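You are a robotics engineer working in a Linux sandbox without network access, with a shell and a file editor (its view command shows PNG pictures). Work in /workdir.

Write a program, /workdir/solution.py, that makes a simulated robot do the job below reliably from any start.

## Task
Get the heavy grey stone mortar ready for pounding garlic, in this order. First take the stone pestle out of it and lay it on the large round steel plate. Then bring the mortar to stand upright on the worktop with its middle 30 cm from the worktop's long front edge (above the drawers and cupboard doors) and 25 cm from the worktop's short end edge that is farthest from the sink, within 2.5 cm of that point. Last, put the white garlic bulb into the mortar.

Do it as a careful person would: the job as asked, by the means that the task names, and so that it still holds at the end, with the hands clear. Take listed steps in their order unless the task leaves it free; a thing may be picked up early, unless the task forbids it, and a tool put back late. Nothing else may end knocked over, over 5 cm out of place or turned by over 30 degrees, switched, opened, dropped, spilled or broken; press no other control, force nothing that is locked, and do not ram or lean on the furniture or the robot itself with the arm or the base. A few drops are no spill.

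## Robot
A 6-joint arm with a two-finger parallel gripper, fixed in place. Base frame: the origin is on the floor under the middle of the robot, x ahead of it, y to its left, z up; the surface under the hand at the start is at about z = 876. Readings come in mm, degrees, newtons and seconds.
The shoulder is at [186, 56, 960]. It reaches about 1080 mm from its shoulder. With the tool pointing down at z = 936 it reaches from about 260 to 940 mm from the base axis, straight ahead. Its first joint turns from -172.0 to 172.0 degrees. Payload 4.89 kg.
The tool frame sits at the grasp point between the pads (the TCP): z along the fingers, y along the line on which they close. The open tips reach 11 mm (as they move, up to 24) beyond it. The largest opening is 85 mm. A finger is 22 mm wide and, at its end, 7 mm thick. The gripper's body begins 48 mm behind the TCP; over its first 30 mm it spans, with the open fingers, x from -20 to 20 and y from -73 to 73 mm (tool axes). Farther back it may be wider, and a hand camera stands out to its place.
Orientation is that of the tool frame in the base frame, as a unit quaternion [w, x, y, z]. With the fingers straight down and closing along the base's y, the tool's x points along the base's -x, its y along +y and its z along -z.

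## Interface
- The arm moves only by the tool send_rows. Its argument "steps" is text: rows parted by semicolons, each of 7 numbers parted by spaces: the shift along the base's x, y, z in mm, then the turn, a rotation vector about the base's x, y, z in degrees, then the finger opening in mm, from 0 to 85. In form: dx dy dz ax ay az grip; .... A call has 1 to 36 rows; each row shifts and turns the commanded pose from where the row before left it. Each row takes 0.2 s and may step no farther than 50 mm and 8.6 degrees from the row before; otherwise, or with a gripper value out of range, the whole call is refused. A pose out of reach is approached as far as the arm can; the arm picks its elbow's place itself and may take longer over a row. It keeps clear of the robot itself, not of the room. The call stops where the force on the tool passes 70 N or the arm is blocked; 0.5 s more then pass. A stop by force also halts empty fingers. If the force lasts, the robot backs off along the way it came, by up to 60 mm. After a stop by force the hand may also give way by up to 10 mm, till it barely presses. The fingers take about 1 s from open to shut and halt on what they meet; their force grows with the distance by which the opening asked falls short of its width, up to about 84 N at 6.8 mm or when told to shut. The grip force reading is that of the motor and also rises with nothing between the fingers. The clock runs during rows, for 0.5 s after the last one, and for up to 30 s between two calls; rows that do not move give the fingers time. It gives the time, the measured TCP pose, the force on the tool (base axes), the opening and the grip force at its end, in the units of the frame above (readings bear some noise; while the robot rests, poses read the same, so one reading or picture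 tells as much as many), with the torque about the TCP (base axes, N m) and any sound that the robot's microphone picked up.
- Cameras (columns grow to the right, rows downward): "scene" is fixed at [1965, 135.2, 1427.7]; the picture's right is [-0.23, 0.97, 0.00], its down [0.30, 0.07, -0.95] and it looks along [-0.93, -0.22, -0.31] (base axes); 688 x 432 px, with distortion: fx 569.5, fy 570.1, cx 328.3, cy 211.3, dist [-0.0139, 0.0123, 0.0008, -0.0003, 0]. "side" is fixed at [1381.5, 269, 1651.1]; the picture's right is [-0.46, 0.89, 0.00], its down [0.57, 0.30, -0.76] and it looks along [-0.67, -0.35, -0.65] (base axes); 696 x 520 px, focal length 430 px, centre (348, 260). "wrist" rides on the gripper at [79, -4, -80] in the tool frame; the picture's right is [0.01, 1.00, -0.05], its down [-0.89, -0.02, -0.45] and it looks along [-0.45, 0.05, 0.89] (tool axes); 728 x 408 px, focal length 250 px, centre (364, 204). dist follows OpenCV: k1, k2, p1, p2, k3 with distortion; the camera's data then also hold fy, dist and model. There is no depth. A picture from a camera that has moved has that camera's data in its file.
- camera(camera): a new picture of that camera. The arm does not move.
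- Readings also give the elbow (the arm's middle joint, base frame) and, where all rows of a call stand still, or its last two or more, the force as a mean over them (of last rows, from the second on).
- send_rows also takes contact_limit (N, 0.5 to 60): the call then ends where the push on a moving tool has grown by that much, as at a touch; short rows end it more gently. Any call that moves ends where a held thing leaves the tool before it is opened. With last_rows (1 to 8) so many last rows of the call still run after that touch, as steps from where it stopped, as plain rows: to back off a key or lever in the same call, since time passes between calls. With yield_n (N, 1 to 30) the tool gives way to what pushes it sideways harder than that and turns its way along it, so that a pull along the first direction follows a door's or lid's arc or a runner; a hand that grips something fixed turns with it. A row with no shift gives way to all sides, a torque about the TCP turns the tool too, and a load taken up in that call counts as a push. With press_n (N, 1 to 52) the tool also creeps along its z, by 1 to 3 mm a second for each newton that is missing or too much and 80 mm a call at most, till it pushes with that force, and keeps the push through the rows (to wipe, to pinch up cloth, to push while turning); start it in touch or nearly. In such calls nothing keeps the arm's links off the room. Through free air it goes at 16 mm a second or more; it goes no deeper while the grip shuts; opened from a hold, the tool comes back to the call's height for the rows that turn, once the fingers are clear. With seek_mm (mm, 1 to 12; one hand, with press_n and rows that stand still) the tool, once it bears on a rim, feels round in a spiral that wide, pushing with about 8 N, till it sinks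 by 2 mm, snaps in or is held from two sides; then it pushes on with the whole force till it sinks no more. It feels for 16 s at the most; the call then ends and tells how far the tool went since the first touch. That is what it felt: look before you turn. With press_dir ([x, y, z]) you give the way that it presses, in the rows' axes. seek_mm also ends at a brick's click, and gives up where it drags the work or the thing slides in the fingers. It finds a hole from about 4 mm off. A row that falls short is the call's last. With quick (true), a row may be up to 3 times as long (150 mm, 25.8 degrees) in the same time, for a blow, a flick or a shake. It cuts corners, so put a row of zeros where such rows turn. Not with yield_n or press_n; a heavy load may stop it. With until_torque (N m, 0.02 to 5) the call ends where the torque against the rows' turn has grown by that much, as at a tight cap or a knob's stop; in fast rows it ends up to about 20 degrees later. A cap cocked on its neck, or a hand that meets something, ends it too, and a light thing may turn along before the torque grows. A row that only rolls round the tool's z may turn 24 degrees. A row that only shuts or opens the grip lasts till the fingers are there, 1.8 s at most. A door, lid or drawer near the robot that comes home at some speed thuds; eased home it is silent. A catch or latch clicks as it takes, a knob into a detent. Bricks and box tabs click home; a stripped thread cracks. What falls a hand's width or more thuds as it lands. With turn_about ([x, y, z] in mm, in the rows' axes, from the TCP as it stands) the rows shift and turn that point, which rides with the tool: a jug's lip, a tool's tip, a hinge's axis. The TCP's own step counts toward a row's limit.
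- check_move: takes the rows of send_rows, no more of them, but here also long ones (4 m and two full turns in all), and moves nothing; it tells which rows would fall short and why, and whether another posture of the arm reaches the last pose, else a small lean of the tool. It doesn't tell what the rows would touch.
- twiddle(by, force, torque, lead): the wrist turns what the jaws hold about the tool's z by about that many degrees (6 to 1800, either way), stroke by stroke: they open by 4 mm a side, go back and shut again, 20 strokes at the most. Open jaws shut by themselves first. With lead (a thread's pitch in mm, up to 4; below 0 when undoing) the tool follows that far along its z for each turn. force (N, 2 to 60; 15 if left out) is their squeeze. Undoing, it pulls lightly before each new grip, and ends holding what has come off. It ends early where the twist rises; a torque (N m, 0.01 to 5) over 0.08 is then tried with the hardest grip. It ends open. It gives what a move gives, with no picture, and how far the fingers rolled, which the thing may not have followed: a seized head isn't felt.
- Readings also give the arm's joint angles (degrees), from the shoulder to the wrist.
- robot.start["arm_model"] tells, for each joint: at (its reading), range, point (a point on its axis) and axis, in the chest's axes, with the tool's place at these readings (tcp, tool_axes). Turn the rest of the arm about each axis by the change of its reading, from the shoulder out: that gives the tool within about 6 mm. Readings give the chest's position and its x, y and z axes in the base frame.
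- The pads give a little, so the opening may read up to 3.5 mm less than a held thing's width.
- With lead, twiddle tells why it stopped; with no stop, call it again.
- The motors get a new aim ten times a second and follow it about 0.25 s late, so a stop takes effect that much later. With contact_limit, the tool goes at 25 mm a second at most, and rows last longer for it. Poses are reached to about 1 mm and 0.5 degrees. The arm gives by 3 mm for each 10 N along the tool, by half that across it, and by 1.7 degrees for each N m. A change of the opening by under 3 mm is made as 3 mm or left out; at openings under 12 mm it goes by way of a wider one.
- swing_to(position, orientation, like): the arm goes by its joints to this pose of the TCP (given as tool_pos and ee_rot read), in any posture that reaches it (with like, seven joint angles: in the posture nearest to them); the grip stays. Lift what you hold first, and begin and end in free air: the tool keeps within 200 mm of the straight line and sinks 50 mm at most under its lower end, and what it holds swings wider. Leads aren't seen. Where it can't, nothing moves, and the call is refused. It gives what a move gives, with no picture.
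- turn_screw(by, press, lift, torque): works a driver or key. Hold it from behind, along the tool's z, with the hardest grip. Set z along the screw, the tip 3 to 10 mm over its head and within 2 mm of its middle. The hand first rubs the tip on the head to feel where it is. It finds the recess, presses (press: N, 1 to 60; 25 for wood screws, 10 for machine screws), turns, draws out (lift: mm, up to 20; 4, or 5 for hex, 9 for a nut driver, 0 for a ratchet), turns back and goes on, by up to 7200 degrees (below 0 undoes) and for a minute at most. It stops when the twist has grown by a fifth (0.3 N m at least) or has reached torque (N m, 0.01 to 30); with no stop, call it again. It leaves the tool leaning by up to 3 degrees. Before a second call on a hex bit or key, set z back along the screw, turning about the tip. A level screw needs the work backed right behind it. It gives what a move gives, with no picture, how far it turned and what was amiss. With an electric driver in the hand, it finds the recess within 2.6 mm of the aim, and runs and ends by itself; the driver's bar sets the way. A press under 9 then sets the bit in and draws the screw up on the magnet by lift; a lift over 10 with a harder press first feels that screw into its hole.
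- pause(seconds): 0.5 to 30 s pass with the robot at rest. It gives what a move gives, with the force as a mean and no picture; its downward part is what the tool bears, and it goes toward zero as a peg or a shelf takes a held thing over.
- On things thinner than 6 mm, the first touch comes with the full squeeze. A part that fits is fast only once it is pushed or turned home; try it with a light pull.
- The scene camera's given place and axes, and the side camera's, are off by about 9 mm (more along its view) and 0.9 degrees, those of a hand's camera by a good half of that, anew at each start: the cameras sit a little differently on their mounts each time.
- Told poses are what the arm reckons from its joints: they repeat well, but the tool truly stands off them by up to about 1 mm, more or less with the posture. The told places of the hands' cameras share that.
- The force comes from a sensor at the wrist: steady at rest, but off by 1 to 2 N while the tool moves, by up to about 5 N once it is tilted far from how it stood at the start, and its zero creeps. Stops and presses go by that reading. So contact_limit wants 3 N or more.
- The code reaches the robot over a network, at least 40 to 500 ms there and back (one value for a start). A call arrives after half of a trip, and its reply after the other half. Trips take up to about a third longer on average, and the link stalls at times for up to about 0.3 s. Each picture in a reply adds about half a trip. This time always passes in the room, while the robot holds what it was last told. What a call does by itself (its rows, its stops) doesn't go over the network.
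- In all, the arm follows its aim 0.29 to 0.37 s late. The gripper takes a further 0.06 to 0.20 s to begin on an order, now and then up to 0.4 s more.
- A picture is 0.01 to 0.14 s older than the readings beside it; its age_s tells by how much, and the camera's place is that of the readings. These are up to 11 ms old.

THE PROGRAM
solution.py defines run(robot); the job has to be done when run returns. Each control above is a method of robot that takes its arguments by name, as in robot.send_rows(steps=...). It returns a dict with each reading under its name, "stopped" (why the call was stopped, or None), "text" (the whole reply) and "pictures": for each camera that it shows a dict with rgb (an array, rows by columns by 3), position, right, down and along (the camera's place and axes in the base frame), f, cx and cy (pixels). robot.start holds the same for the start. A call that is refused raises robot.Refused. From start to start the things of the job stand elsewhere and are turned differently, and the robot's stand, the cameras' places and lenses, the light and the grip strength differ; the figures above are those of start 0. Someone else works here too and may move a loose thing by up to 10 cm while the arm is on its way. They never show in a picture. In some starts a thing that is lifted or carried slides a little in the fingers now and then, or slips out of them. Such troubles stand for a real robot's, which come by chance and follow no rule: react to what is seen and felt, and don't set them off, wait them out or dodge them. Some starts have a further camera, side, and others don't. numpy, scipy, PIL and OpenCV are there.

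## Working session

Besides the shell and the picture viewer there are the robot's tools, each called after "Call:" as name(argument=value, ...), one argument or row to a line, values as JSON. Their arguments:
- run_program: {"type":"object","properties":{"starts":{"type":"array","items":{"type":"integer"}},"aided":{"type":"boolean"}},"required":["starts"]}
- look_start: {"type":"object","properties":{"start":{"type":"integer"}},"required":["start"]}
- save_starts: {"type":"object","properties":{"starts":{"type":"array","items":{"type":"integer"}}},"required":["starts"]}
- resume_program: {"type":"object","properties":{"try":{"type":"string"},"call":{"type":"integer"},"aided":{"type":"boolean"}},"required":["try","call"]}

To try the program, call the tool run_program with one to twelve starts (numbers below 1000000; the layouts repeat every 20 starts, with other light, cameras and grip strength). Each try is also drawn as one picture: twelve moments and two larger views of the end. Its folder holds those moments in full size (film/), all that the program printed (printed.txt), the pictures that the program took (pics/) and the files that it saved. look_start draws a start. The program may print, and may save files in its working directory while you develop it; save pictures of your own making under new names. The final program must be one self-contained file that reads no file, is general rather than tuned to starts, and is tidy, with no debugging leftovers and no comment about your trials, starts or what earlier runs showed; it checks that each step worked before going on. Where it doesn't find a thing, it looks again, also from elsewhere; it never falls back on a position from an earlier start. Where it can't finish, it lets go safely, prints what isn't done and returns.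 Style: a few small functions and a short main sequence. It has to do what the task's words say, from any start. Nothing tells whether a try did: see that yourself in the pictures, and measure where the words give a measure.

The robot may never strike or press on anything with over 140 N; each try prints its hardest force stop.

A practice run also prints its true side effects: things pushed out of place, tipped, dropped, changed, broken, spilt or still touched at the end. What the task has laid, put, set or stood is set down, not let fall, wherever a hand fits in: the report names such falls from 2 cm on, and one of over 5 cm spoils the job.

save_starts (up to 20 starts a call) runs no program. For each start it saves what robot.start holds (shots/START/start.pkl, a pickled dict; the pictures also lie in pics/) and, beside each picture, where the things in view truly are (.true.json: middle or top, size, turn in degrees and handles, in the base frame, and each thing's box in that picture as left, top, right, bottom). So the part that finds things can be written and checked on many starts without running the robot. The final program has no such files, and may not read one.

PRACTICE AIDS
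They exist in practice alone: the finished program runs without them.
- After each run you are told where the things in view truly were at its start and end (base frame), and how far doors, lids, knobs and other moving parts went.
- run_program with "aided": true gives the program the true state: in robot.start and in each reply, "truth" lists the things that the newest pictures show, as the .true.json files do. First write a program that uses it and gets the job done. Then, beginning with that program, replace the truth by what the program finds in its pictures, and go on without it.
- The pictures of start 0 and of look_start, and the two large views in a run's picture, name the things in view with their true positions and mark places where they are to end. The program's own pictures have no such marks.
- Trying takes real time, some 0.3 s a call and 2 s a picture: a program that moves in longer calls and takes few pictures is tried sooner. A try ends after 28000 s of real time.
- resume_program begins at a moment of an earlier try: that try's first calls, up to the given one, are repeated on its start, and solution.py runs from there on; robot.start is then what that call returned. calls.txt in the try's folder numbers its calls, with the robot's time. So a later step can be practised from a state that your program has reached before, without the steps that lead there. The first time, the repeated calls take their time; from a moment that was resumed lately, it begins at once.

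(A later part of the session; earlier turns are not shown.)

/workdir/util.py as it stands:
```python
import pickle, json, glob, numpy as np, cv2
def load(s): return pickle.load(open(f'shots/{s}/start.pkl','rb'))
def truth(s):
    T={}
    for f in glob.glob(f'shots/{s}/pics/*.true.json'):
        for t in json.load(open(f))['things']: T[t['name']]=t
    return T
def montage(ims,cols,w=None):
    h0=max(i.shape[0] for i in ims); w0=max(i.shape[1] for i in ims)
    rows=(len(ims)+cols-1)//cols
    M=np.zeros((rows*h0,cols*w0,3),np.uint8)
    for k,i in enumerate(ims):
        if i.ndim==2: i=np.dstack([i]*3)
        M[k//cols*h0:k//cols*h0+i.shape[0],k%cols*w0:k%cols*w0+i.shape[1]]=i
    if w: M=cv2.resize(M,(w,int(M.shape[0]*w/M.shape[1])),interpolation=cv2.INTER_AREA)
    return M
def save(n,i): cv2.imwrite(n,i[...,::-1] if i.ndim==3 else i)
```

View /workdir/v/scene0.png

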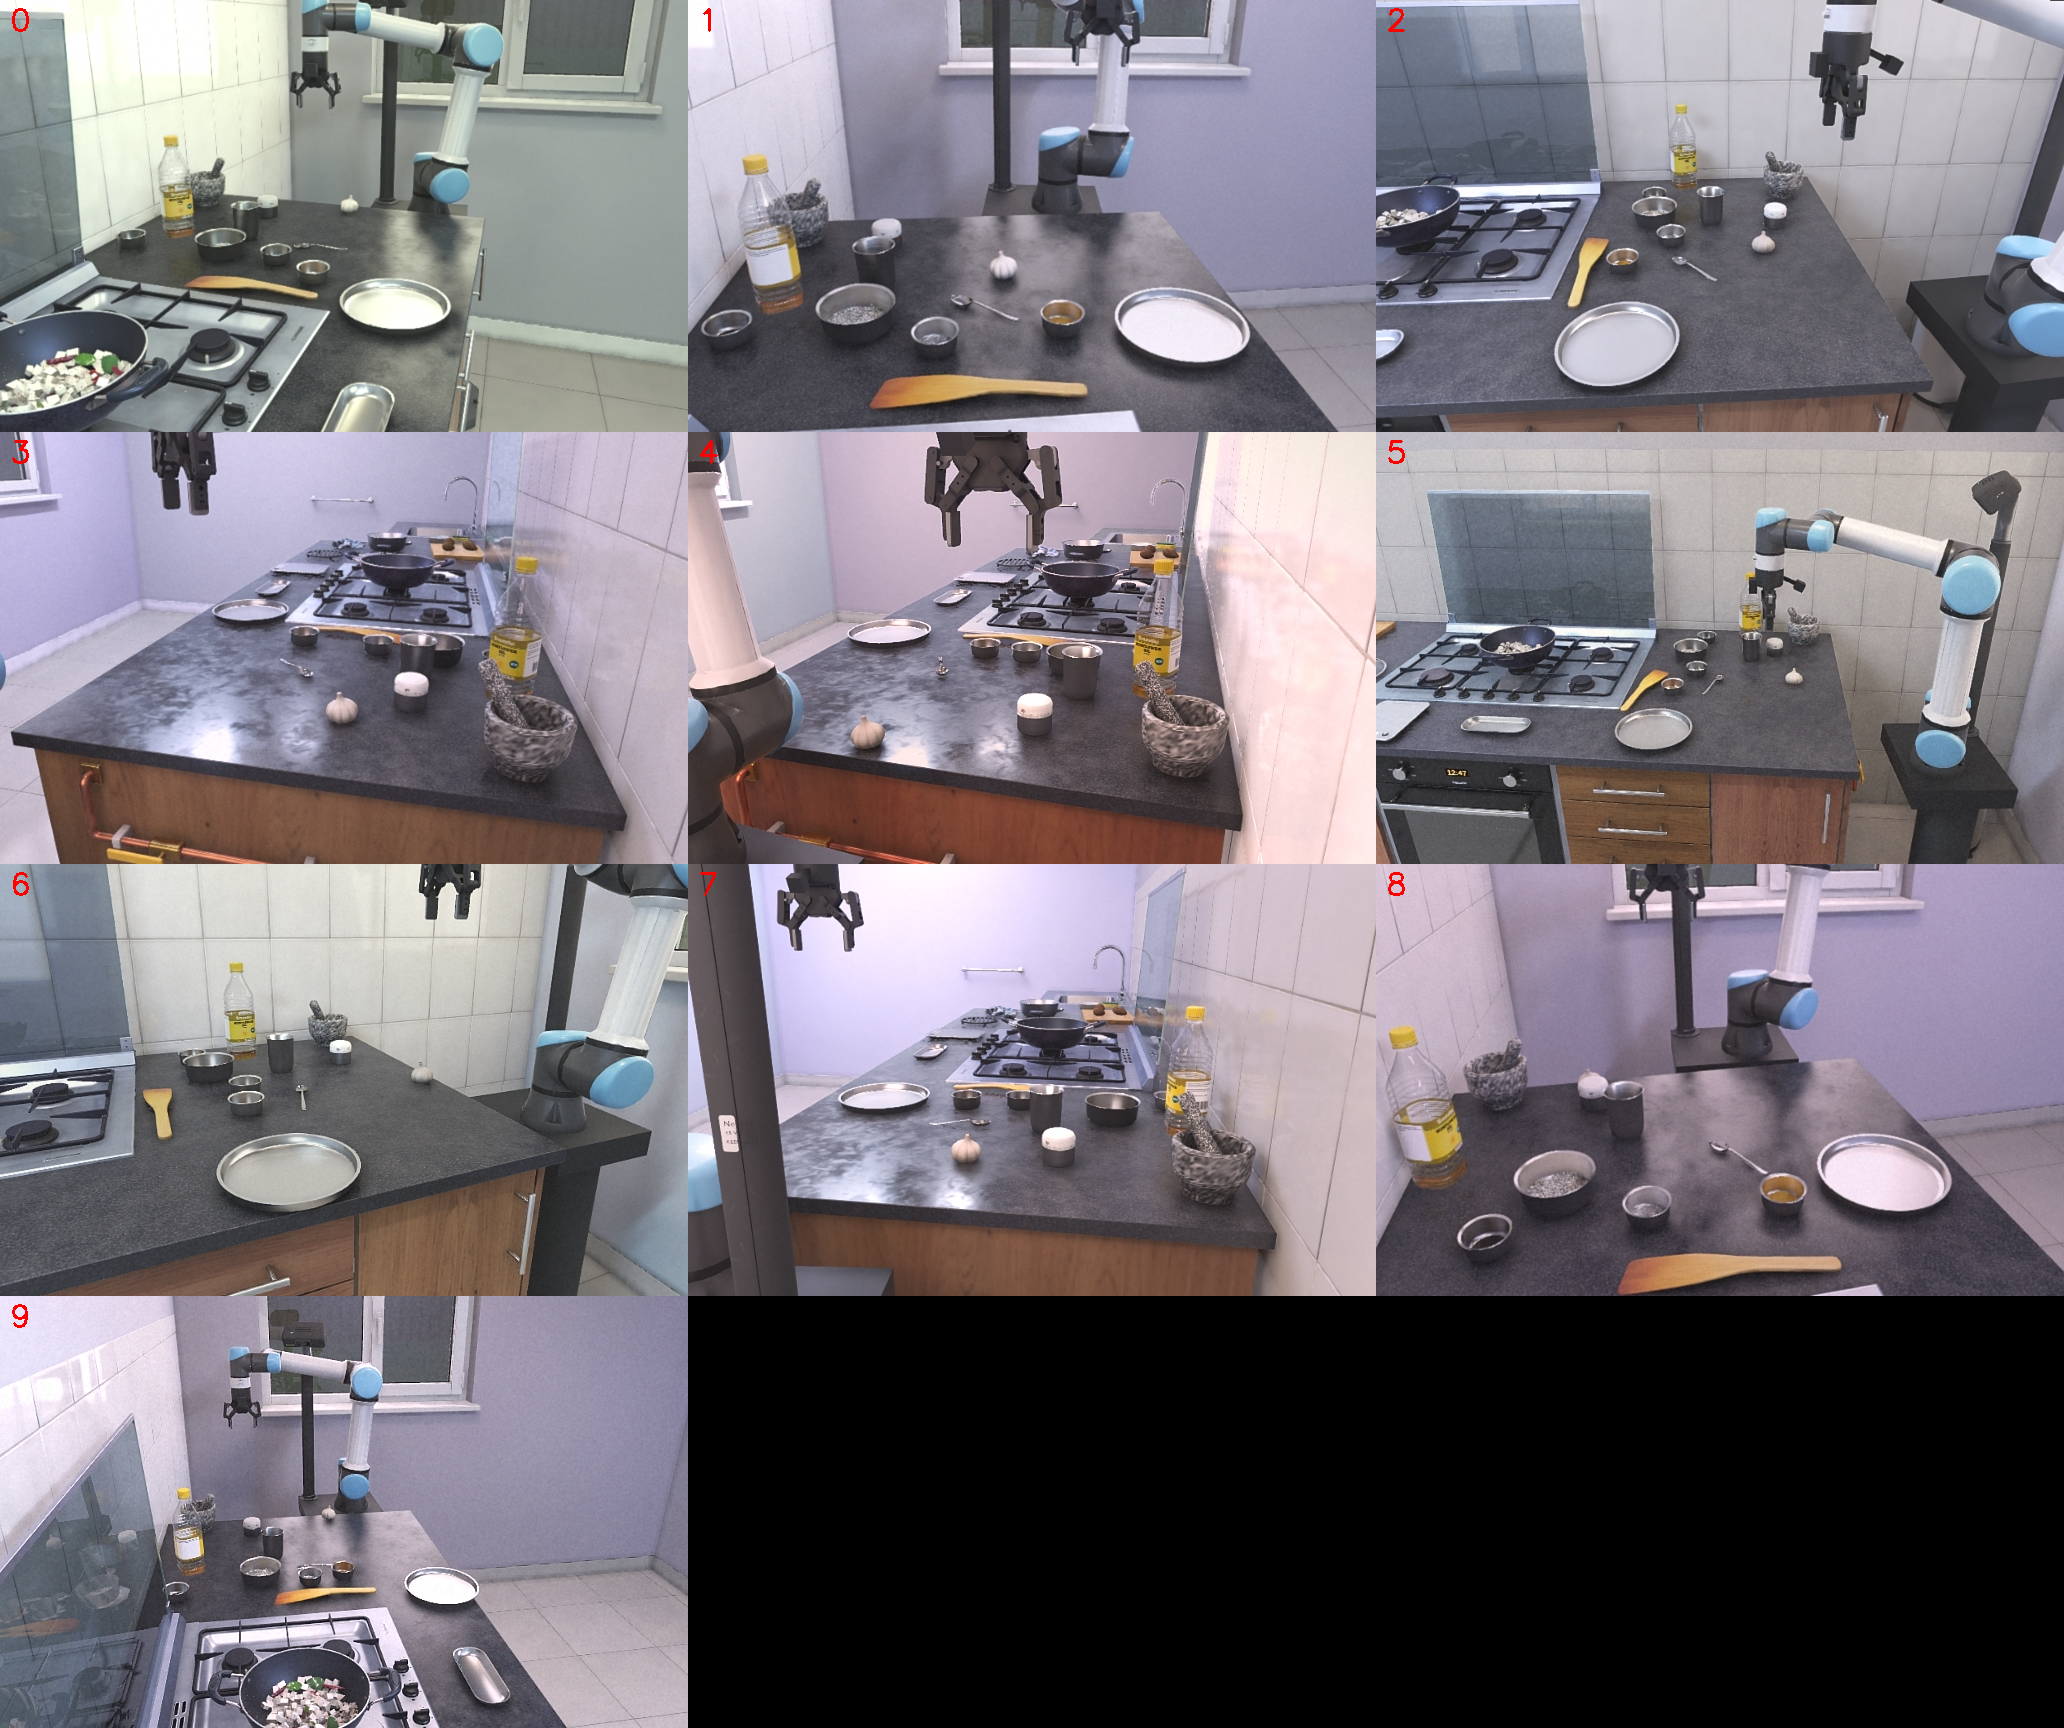

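View /workdir/v/wrist0.png

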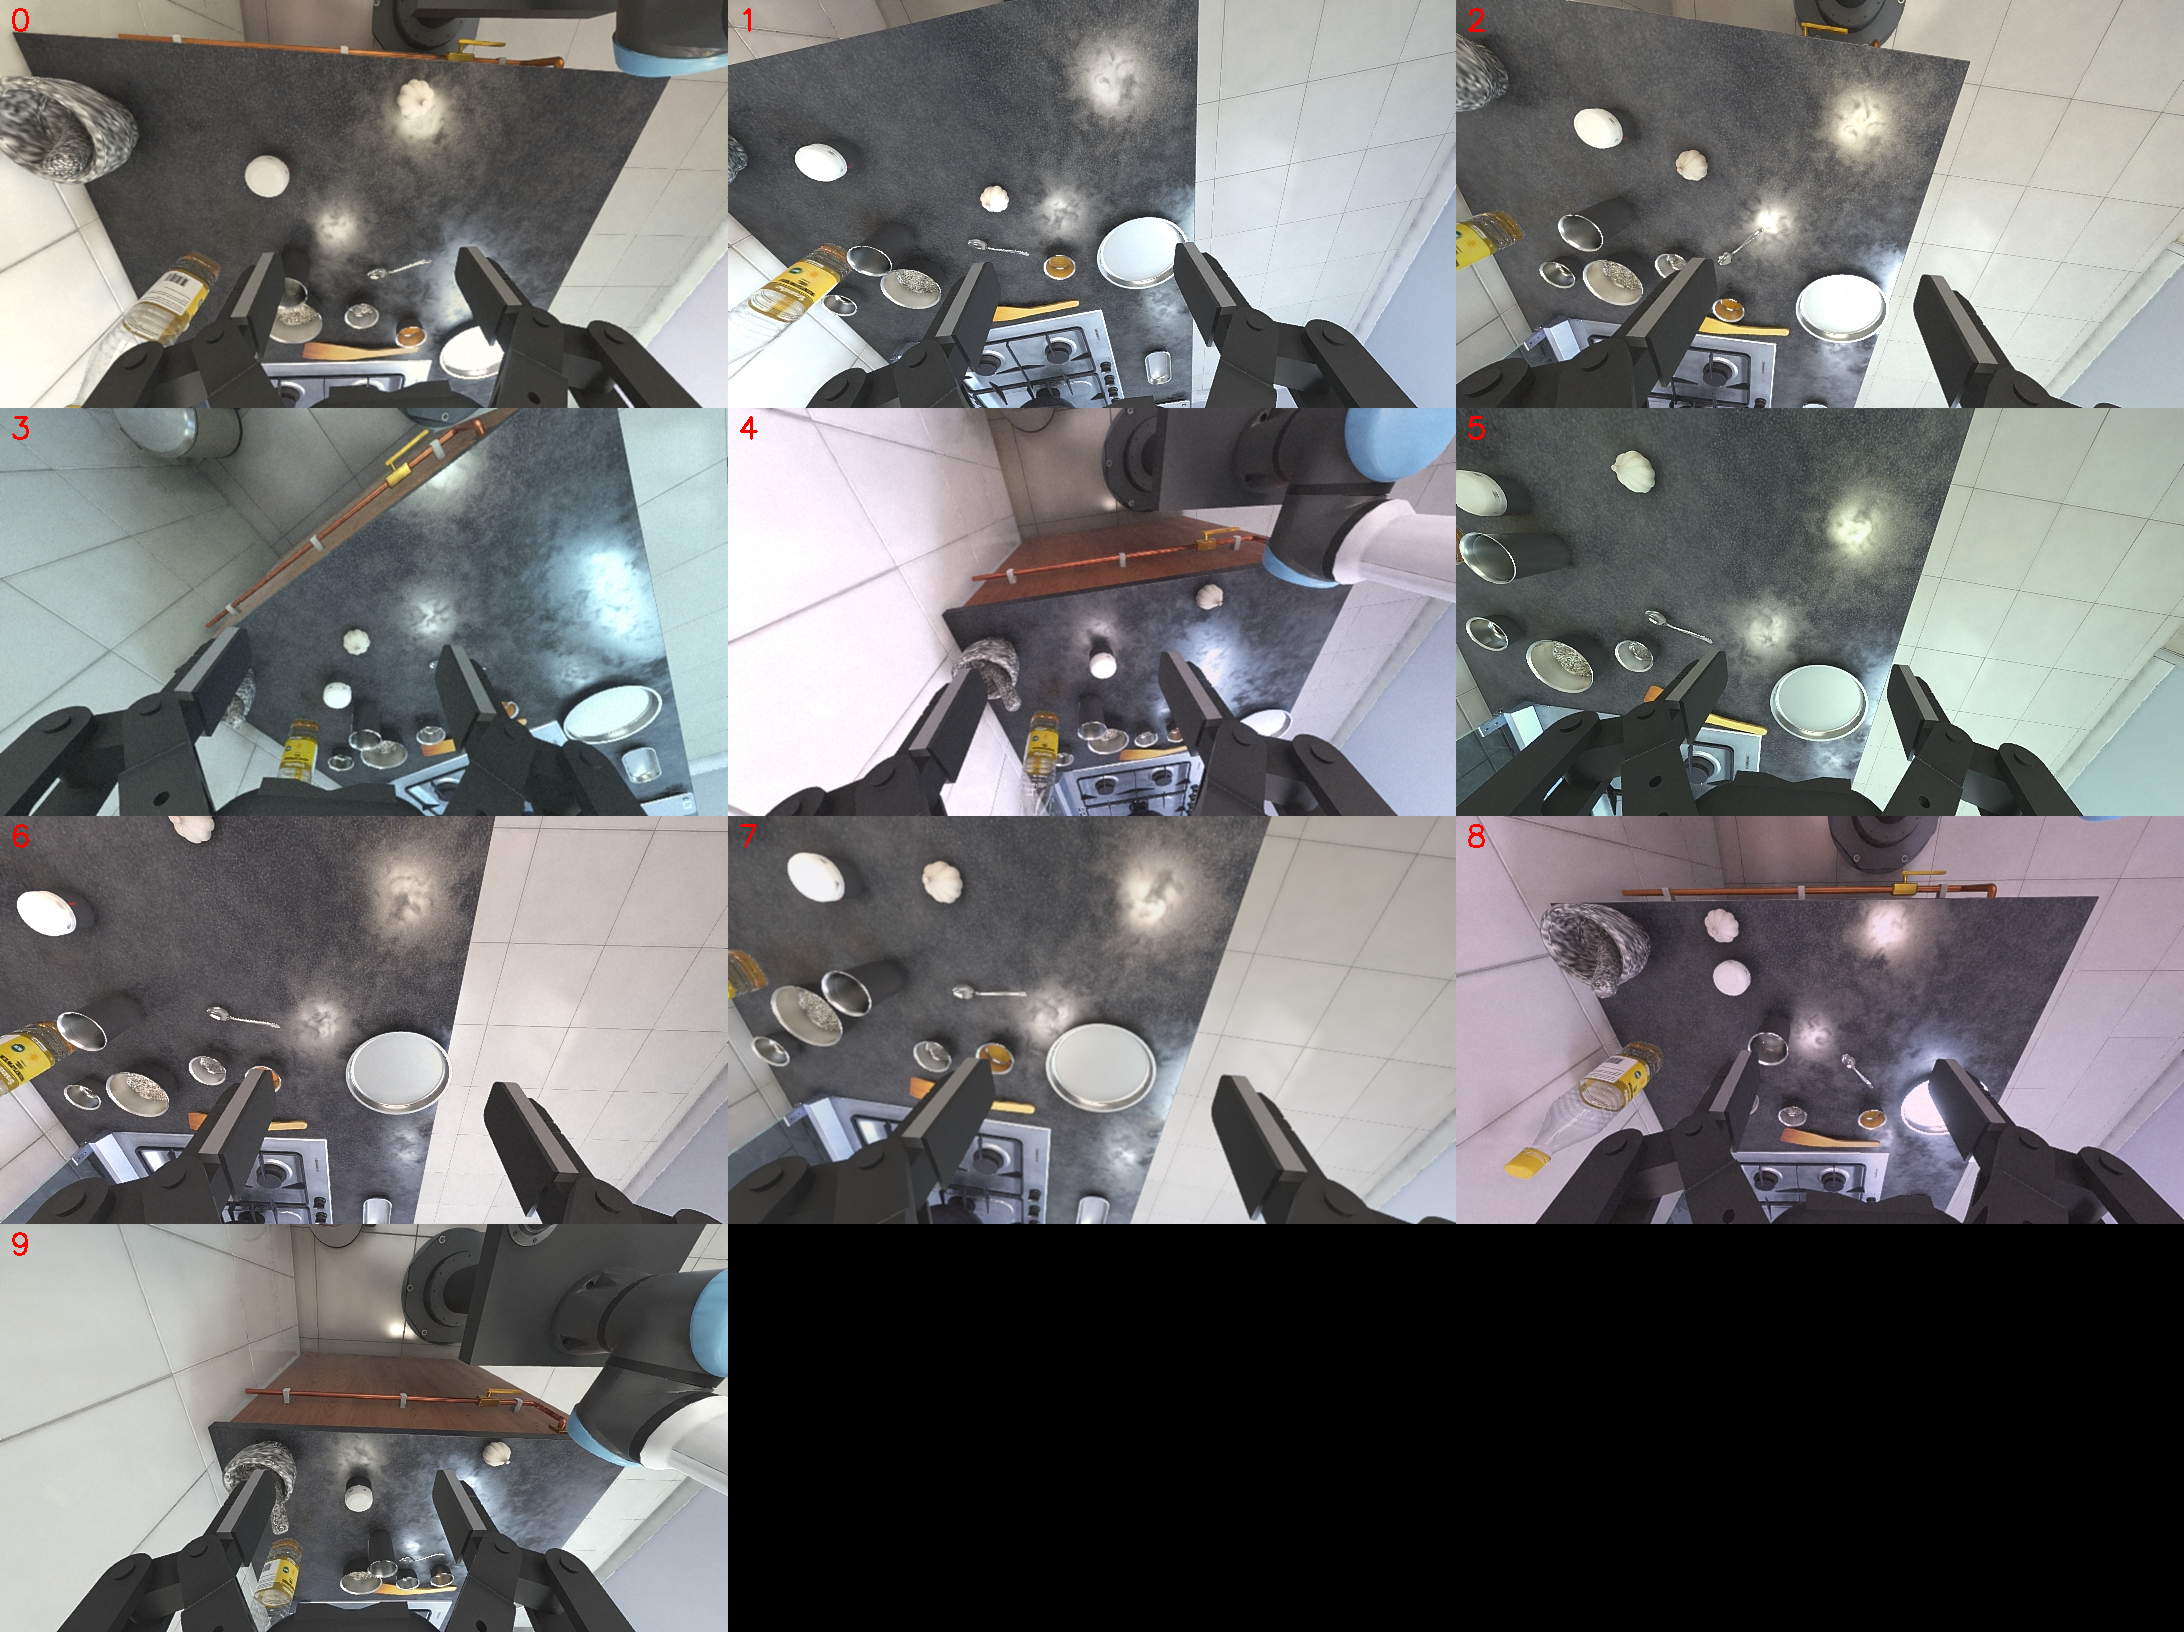

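View /workdir/v/side0.png

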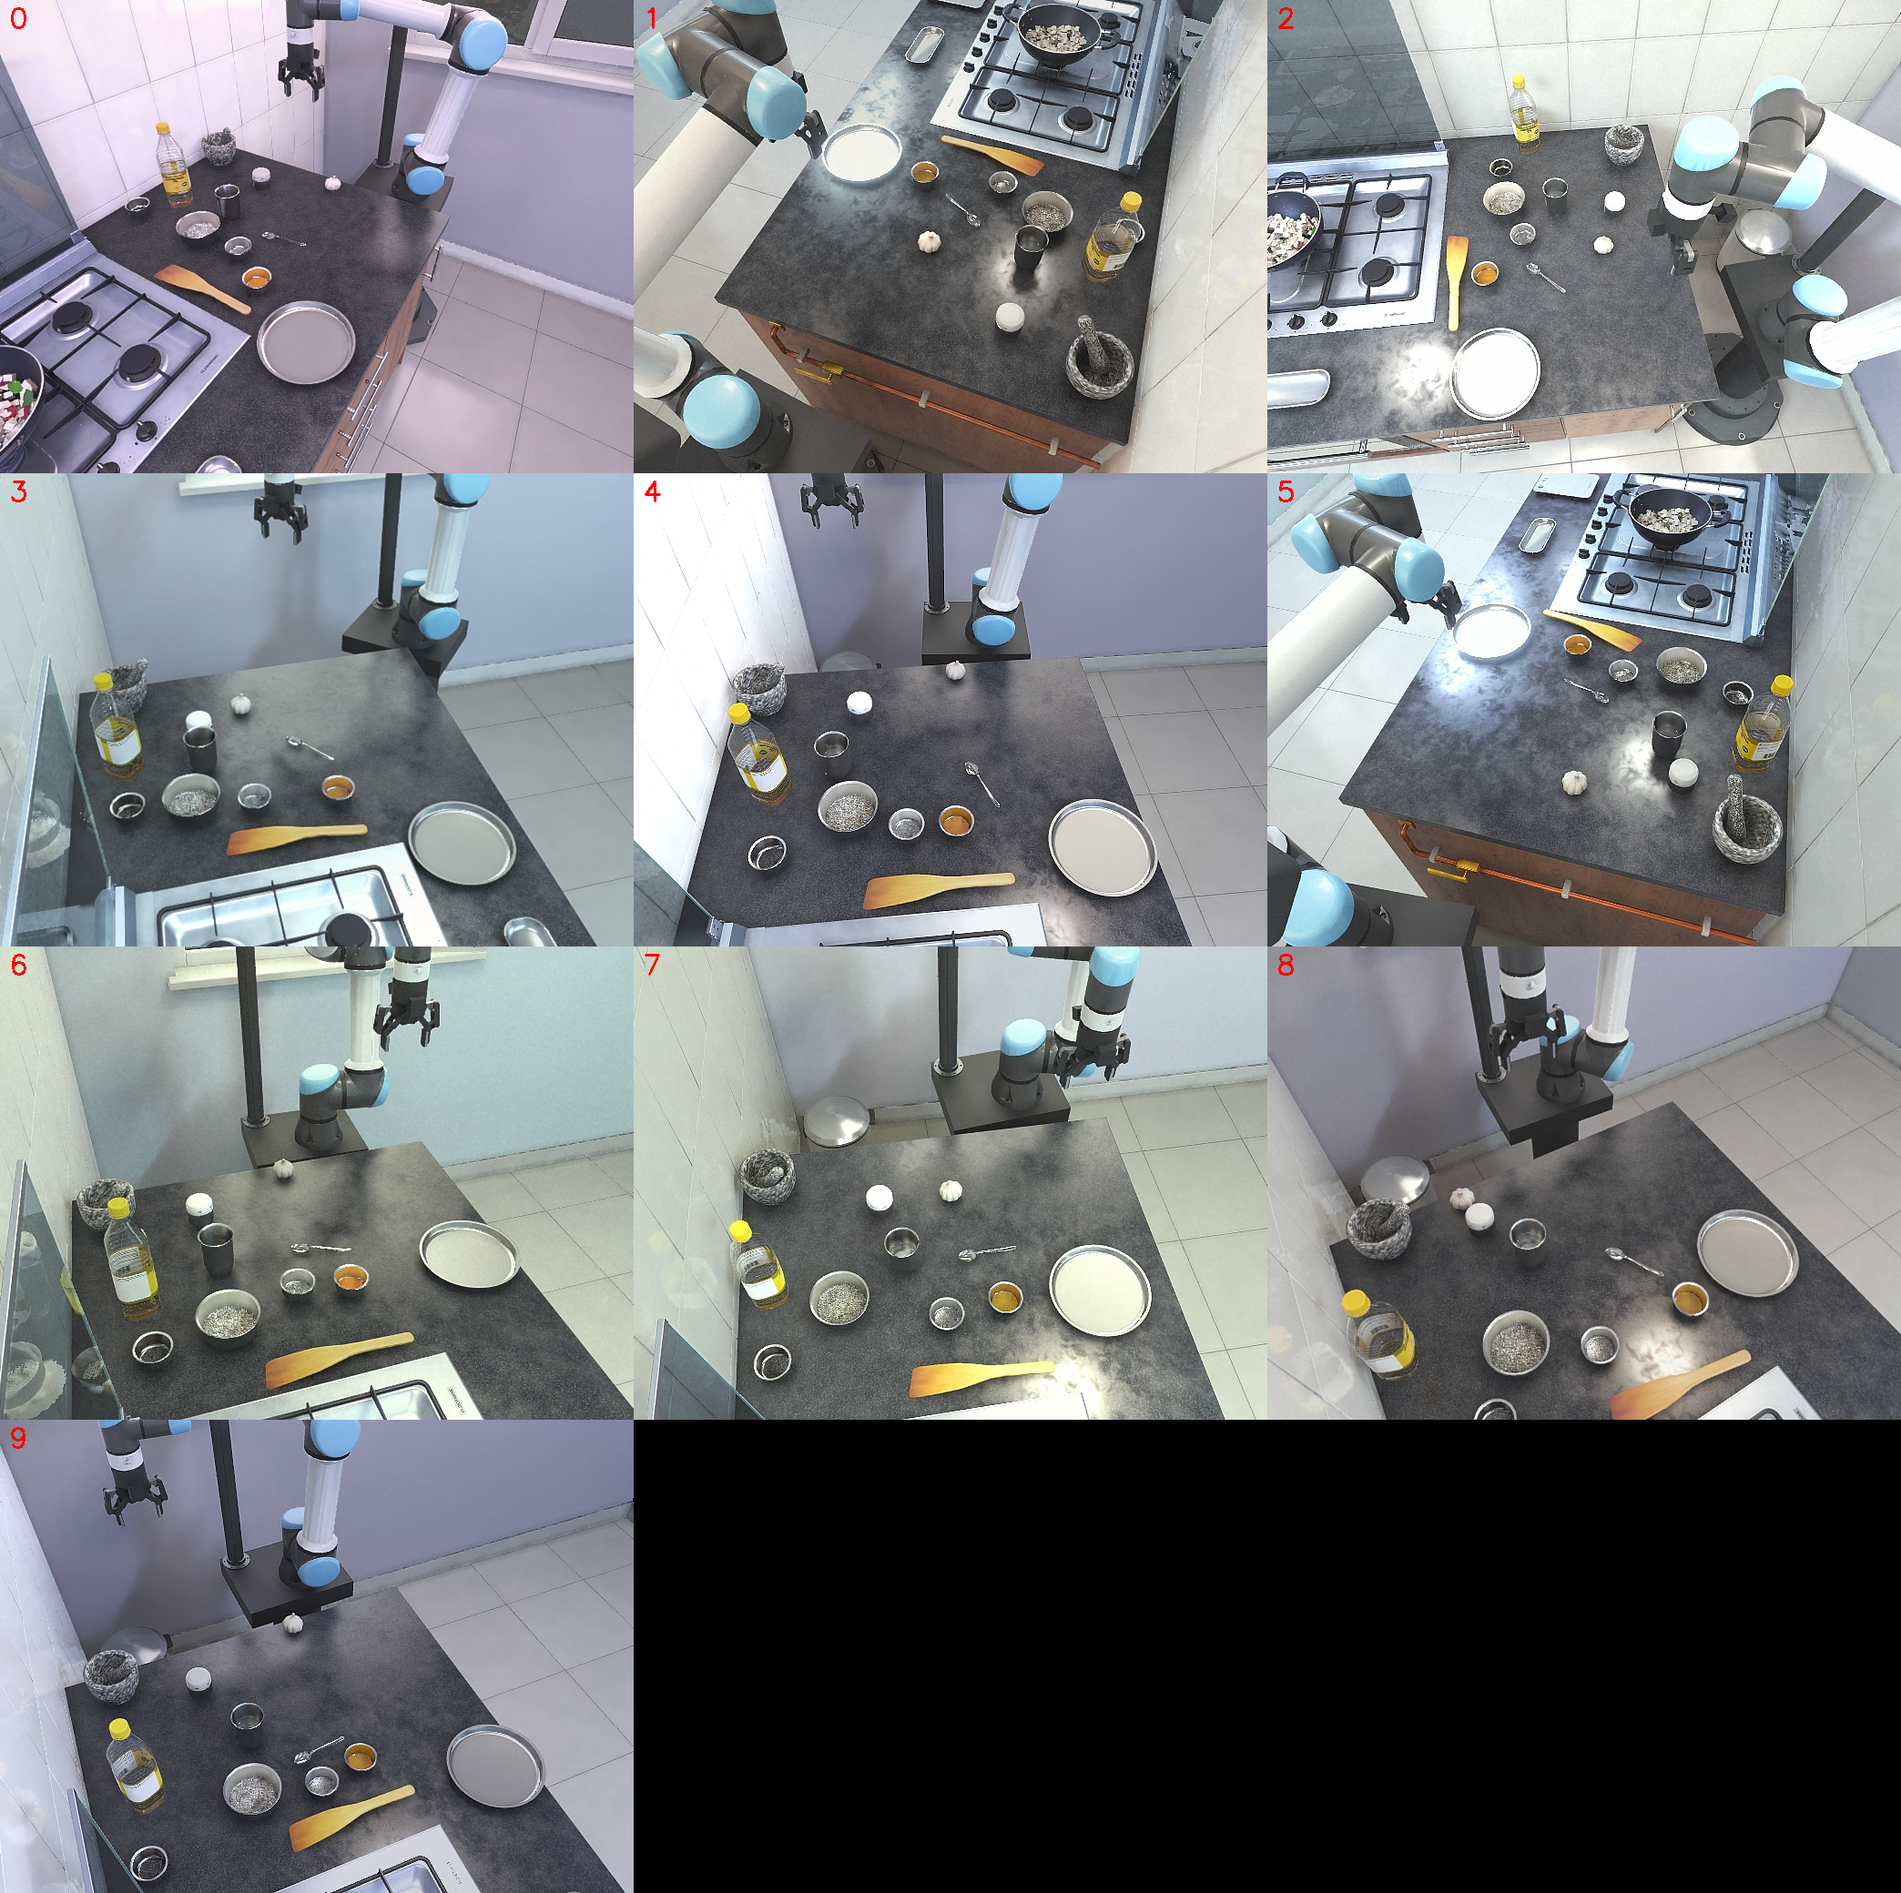

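View /workdir/v/side1.png

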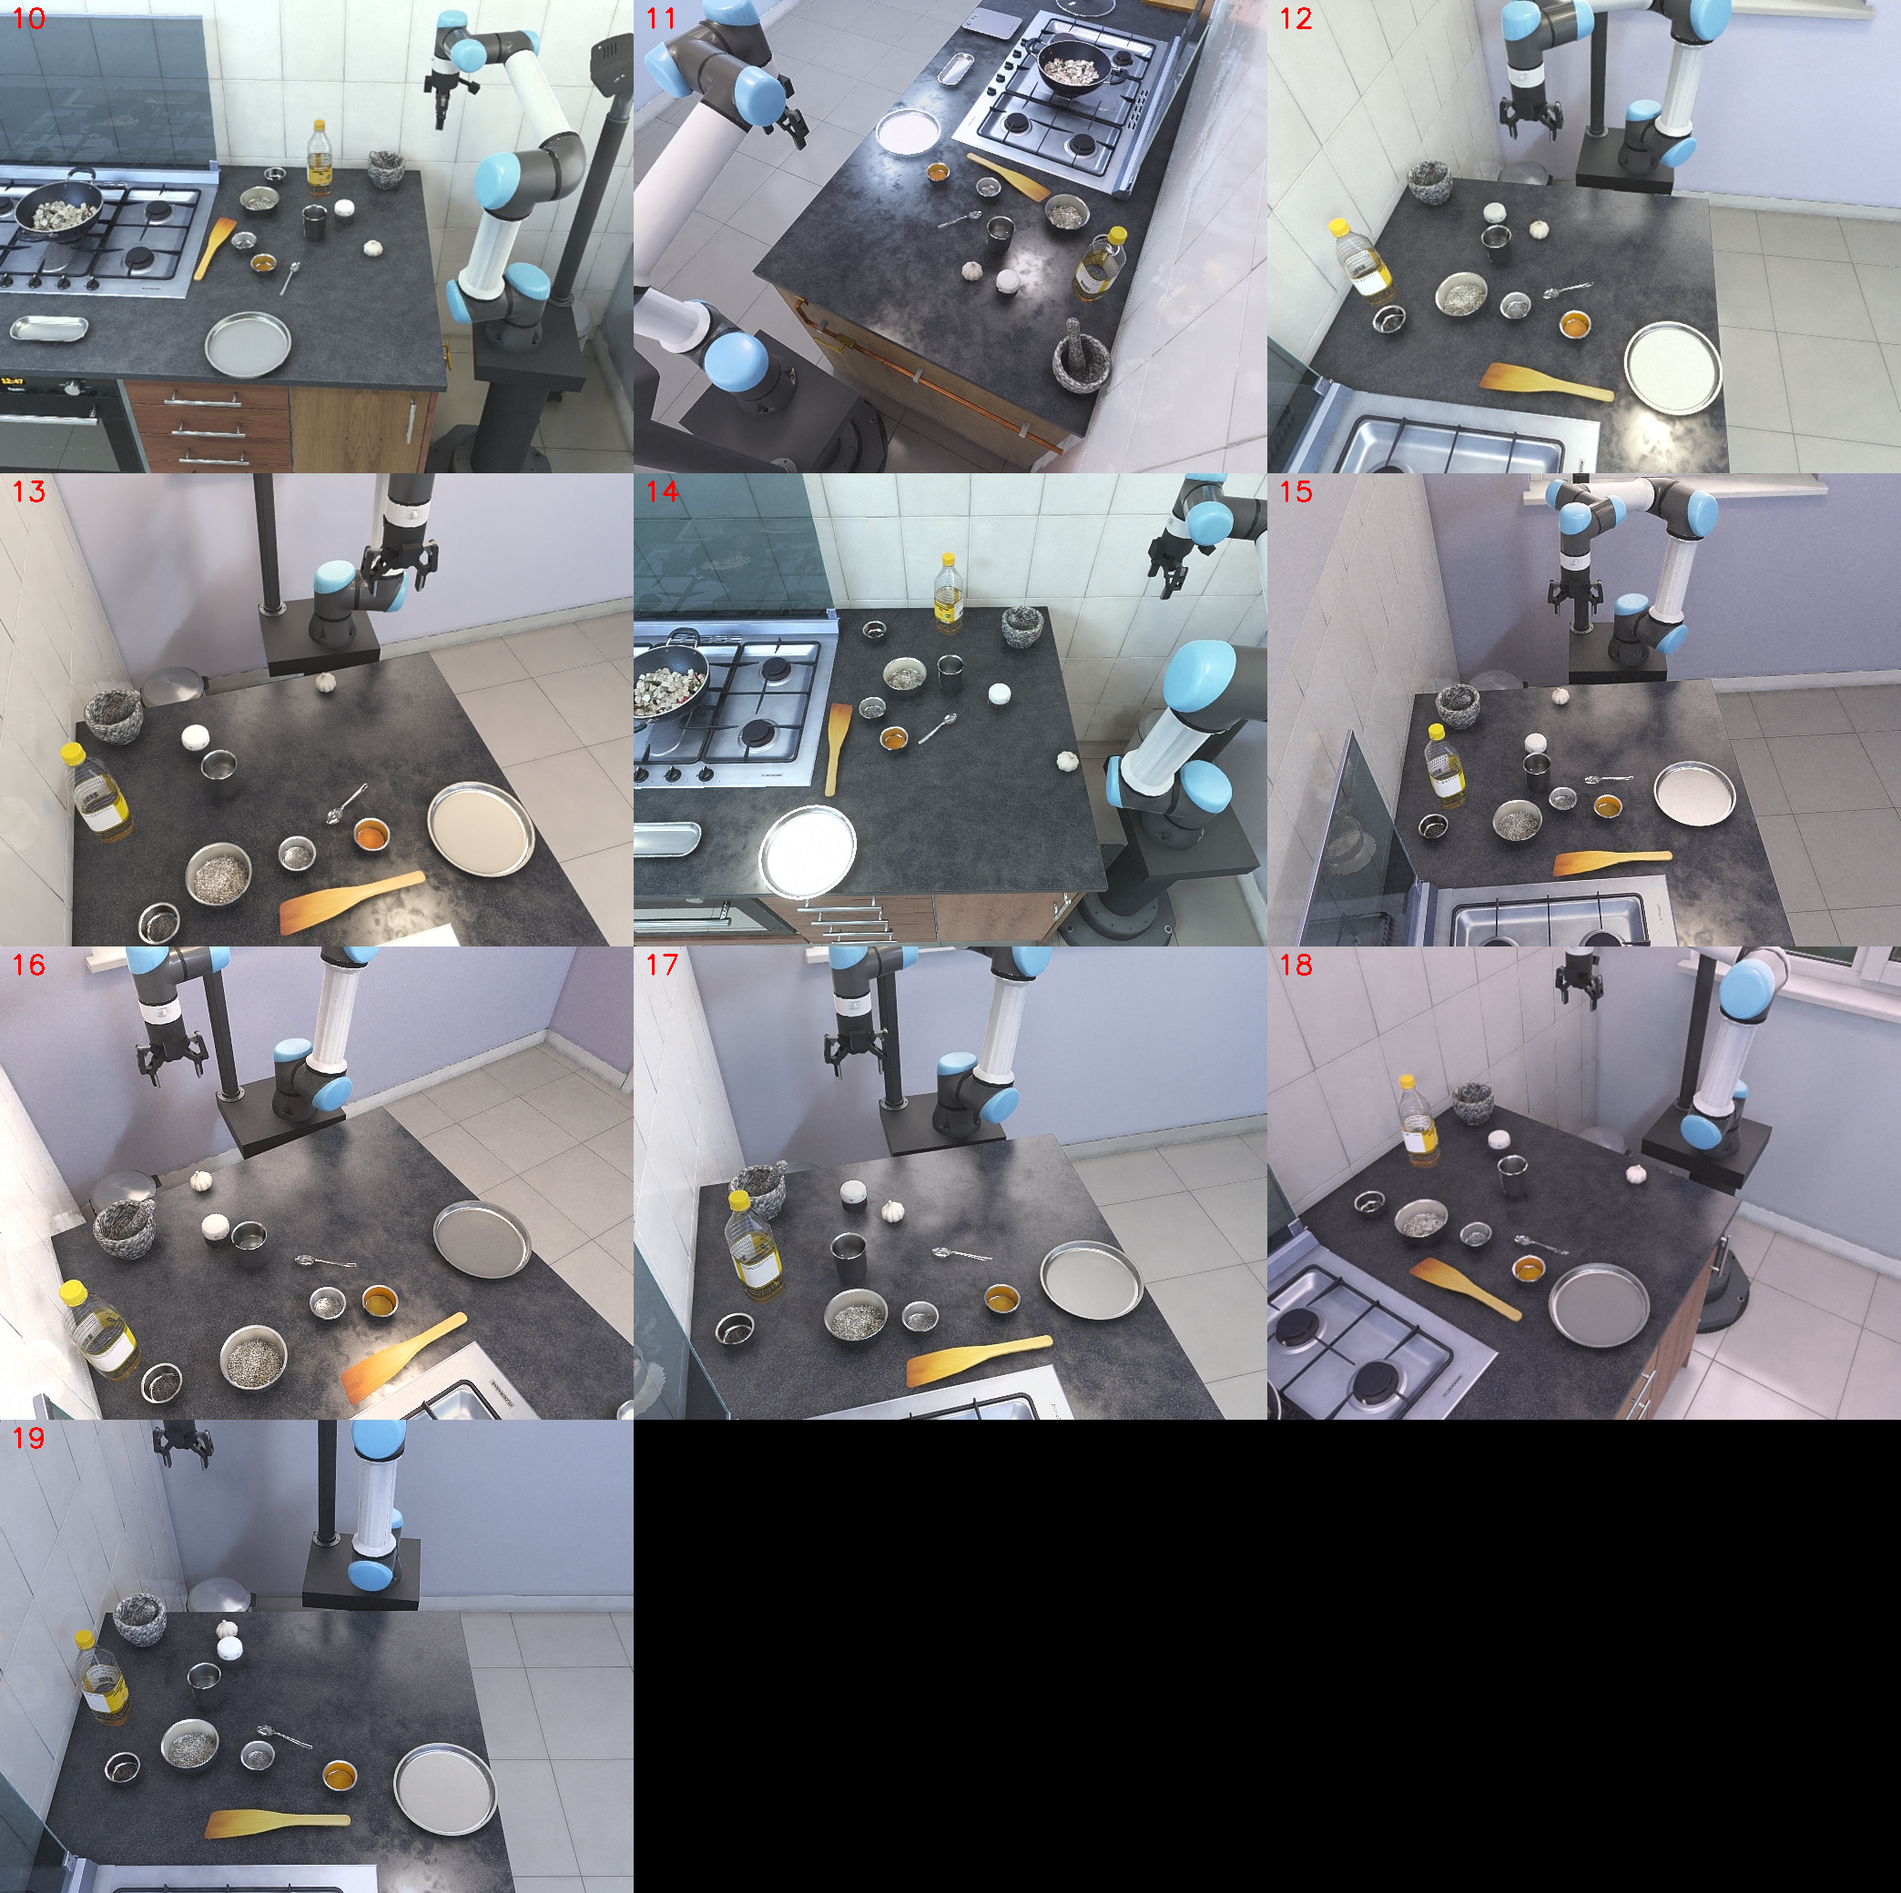

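```bash
cd /workdir; python -c "
from util import *
np.set_printoptions(precision=0,suppress=True)
for s in range(20):
    d=load(s);T=truth(s)
    w=T['worktop right of the hob'];a=np.radians(w['yaw']+180);R=np.array([[np.cos(a),np.sin(a)],[-np.sin(a),np.cos(a)]])
    f=lambda p:R@(np.array(p[:2])-w['top'][:2])+[330,-610]
    c=d['pictures']['wrist']
    print(s,(w['yaw']+360)%360-180,'rob',f([60,0]),'tcp',f(d['tool_pos']),'mort',f(T['mortar']['centre']),'pest',(T['pestle']['yaw']-w['yaw'])%360,'plate',f(T['steel plate']['centre']),'garl',f(T['garlic bulb']['centre']),'tim',f(T['dial']['centre']) if 'dial' in T else '', 'campitch',round(np.degrees(np.arcsin(c['along'][0]))), 'dist' in c)
"
cat > solution.py <<'E'
import numpy as np, pickle
from scipy.spatial.transform import Rotation as Rot
np.set_printoptions(precision=1,suppress=True)
def unit(v): v=np.array(v,float); return v/np.linalg.norm(v)
def frame(z,x):
    z=unit(z); x=unit(np.array(x,float)-z*np.dot(x,z)); return np.column_stack([x,np.cross(z,x),z])
class Arm:
    def __init__(s,robot):
        s.r=robot; s.grip=85; s.take(robot.start); s.T={}; s.tr(robot.start); s.log=[]
    def tr(s,r):
        t=r.get('truth')
        if t:
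            for x in (t['things'] if isinstance(t,dict) else t): s.T[x['name']]=x
    def take(s,r):
        s.last=r; s.p=np.array(r['tool_pos'],float); s.R=Rot.from_quat(r['ee_rot'],scalar_first=True).as_matrix()
    def go(s,p=None,R=None,grip=None,step=40,turn=7,hold=0,tag='',**k):
        p=s.p if p is None else np.array(p,float); R=s.R if R is None else R
        if grip is not None: s.grip=grip
        d=p-s.p; w=Rot.from_matrix(R@s.R.T).as_rotvec(degrees=True)
        n=int(max(1,np.ceil(np.linalg.norm(d)/step),np.ceil(np.linalg.norm(w)/turn)))
        rows=[[*(d/n),*(w/n),s.grip]]*n+[[0]*6+[s.grip]]*hold
        for i in range(0,len(rows),36):
            r=s.r.send_rows(steps='; '.join(' '.join(f'{v:.3f}' for v in x) for x in rows[i:i+36]),**k); s.take(r)
            if r['stopped']: break
        print(tag,'t',r['time'],'want',p,'err',s.p-p,'rot',Rot.from_matrix(s.R@R.T).as_rotvec(degrees=True),'F',r['ft_force'],'T',r['torque'],'gap',r['finger_gap'],r['finger_force'],'stop',r['stopped'],'J',r['joint angles'],list(r['pictures']))
        return r
    def pic(s,c='wrist'):
        r=s.r.camera(camera=c); s.tr(r); s.log.append(dict(cam=c,pic=r['pictures'][c],p=s.p,R=s.R,T=dict(s.T))); return r
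def run(robot):
    a=Arm(robot); T=a.T
    w=T['worktop right of the hob']; y=np.radians(w['yaw']+180); U=np.array([np.cos(y),np.sin(y),0]); V=np.array([-np.sin(y),np.cos(y),0]); Z=np.array([0,0,1.])
    C=np.array(w['top'])-330*U+610*V
    D=frame(-Z,-U)
    a.go(C+200*U-300*V+350*Z,D); r=a.pic(); print(r['text']); print([k for k in r])
    a.go(a.p-60*V); a.pic()
    m=np.array(T['mortar']['centre']); m[2]=C[2]
    a.go(m+250*Z+100*V-20*U); a.pic()
    a.go(a.p-40*V); a.pic()
    a.go(a.p+40*U); a.pic()
    pe=T['pestle']; ya=np.radians(pe['yaw']+180); ti=np.radians(pe['tilt'])
    ax=np.array([np.cos(ya)*np.cos(ti),np.sin(ya)*np.cos(ti),np.sin(ti)]); g=np.array(pe['centre'])+40*ax
    back=unit(Z*np.cos(.65)+np.sin(.65)*unit(-U+.15*V))
    al=np.arccos(back@ax); print('alpha',np.degrees(al))
    R=frame(-back,-ax)
    a.go(g+back*110,R,grip=70); a.pic(); a.pic('side')
    a.go(g,R,contact_limit=8)
    r=a.go(grip=0,hold=3); print(r['text']); a.pic()
    a.go(a.p+20*Z,R,step=5,hold=3,tag='lift')
    a.go(a.p+150*Z,R,step=20,hold=3,tag='lift'); a.pic()
    pl=np.array(T['steel plate']['centre']); pl[2]=C[2]
    out=unit([pl[0]-60,pl[1],0]); ax2=-out
    back2=np.cos(al)*ax2+np.sin(al)*Z
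    R2=frame(-back2,-ax2)
    a.go(C+300*U-400*V+280*Z,R)
    a.go(a.p,R2)
    a.go(pl+40*ax2+150*Z,R2,hold=3); a.pic(); a.pic('side')
    a.go(pl+40*ax2+50*Z,R2,step=15,hold=3)
    r=a.go(pl+40*ax2+10*Z,R2,step=2,contact_limit=4); print(r['text']); a.pic(); a.pic('side'); print(T['pestle'])
    a.go(grip=50,hold=3); a.go(a.p+80*back2,R2,step=15); a.pic(); print(T['pestle'])
    a.go(C+300*U-400*V+280*Z,R2)
    a.go(a.p,R)
    a.go(m+250*Z+100*V-20*U,D,grip=85); a.pic()
    a.go(a.p-40*V); a.pic()
    a.go(m+150*Z+60*V-20*U); a.pic()
    a.go(a.p-30*V); a.pic()
    a.go(a.p+30*U); a.pic()
    back=unit(Z+.15*V); R=frame(-back,-U)
    g=m+55*V+72*Z
    a.go(g+70*back,R,grip=60)
    a.go(g,R,contact_limit=8); a.pic(); a.pic('side')
    a.go(grip=0,hold=3,tag='shut'); a.pic(); print(T['mortar'])
    a.go(a.p+20*Z,step=4,hold=3,tag='lift'); a.pic(); print(T['mortar'])
    a.go(a.p+20*Z,step=4,hold=3,tag='lift'); a.pic(); a.pic('side'); print(T['mortar'])
    r=robot.send_rows(steps='0 0 0 0 0 0 0;0 0 0 0 0 0 0'); print(r['text'])
    r=robot.send_rows(steps='0 0 0 0 0 0 0;0 0 0 0 0 0 0'); print(r['tool_pos'])
    robot.pause(seconds=10); a.pic(); print(T['mortar'])
    a.go(a.p-40*Z,step=4,hold=3,tag='down'); a.go(grip=60,hold=3); a.go(a.p+100*back)
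    pickle.dump(a.log,open('log.pkl','wb'))
E
```

```text
0 -3.0 rob [-190. -201.] tcp [ 116. -505.] mort [ 115. -888.] pest 75.0 plate [ 663. -152.] garl [  57. -418.] tim [ 177. -642.] campitch 26 False
1 6.0 rob [-232. -243.] tcp [ 182. -229.] mort [ 112. -874.] pest 67.0 plate [ 526. -139.] garl [ 307. -429.] tim  campitch 30 False
2 -4.0 rob [-263. -189.] tcp [ 151. -214.] mort [ 118. -813.] pest 40.0 plate [ 546. -121.] garl [ 232. -456.] tim  campitch 24 False
3 42.0 rob [-148.   83.] tcp [ -25. -375.] mort [  89. -839.] pest 66.0 plate [ 753. -161.] garl [ 181. -543.] tim  campitch 30 False
4 5.0 rob [-217. -236.] tcp [-126. -654.] mort [ 117. -884.] pest 71.0 plate [ 613. -120.] garl [  49. -373.] tim [ 177. -632.] campitch 29 False
5 -5.0 rob [-246. -165.] tcp [ 254. -191.] mort [ 120. -870.] pest 28.0 plate [ 576. -145.] garl [ 163. -504.] tim  campitch 22 False
6 1.0 rob [-230. -248.] tcp [ 178. -169.] mort [ 129. -876.] pest 34.0 plate [ 482. -106.] garl [  42. -427.] tim  campitch 28 False
7 -6.0 rob [-196. -209.] tcp [ 218. -192.] mort [ 116. -894.] pest 49.0 plate [ 500. -175.] garl [ 189. -461.] tim  campitch 28 False
8 3.0 rob [-273. -220.] tcp [  68. -465.] mort [  63. -848.] pest 53.0 plate [ 491. -162.] garl [  39. -658.] tim [ 127. -646.] campitch 29 False
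9 -2.0 rob [-246. -207.] tcp [-160. -663.] mort [  69. -842.] pest 37.0 plate [640. -88.] garl [  34. -349.] tim [ 147. -647.] campitch 30 False
10 6.0 rob [-215. -249.] tcp [  11. -623.] mort [ 130. -881.] pest 36.0 plate [ 512. -104.] garl [ 179. -503.] tim [ 271. -666.] campitch 26 False
11 4.0 rob [-226. -217.] tcp [ 181. -139.] mort [ 129. -902.] pest 49.0 plate [ 666. -133.] garl [ 265. -562.] tim  campitch 29 False
12 1.0 rob [-245. -229.] tcp [ 168. -500.] mort [  90. -858.] pest 63.0 plate [ 573. -122.] garl [ 204. -506.] tim [ 179. -637.] campitch 25 False
13 5.0 rob [-233. -222.] tcp [ 181. -226.] mort [  66. -858.] pest 64.0 plate [ 548. -130.] garl [  51. -329.] tim  campitch 26 False
14 -4.0 rob [-226. -192.] tcp [-184. -659.] mort [ 116. -801.] pest 52.0 plate [686. -99.] garl [  42. -329.] tim  campitch 24 False
15 4.0 rob [-240. -242.] tcp [ 123. -454.] mort [ 128. -811.] pest 23.0 plate [ 476. -155.] garl [  65. -502.] tim [ 287. -584.] campitch 21 False
16 6.0 rob [-205. -191.] tcp [ -11. -577.] mort [ 127. -803.] pest 71.0 plate [531. -96.] garl [  31. -592.] tim [ 209. -623.] campitch 26 False
17 1.0 rob [-211. -227.] tcp [  90. -534.] mort [ 127. -809.] pest 70.0 plate [ 544. -122.] garl [ 231. -503.] tim [ 166. -588.] campitch 23 False
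18 -1.0 rob [-285. -182.] tcp [-156. -624.] mort [  93. -856.] pest 81.0 plate [ 503. -154.] garl [  78. -288.] tim  campitch 26 False
19 7.0 rob [-228. -209.] tcp [-208. -722.] mort [  86. -843.] pest 43.0 plate [ 550. -116.] garl [  86. -626.] tim  campitch 26 False
```

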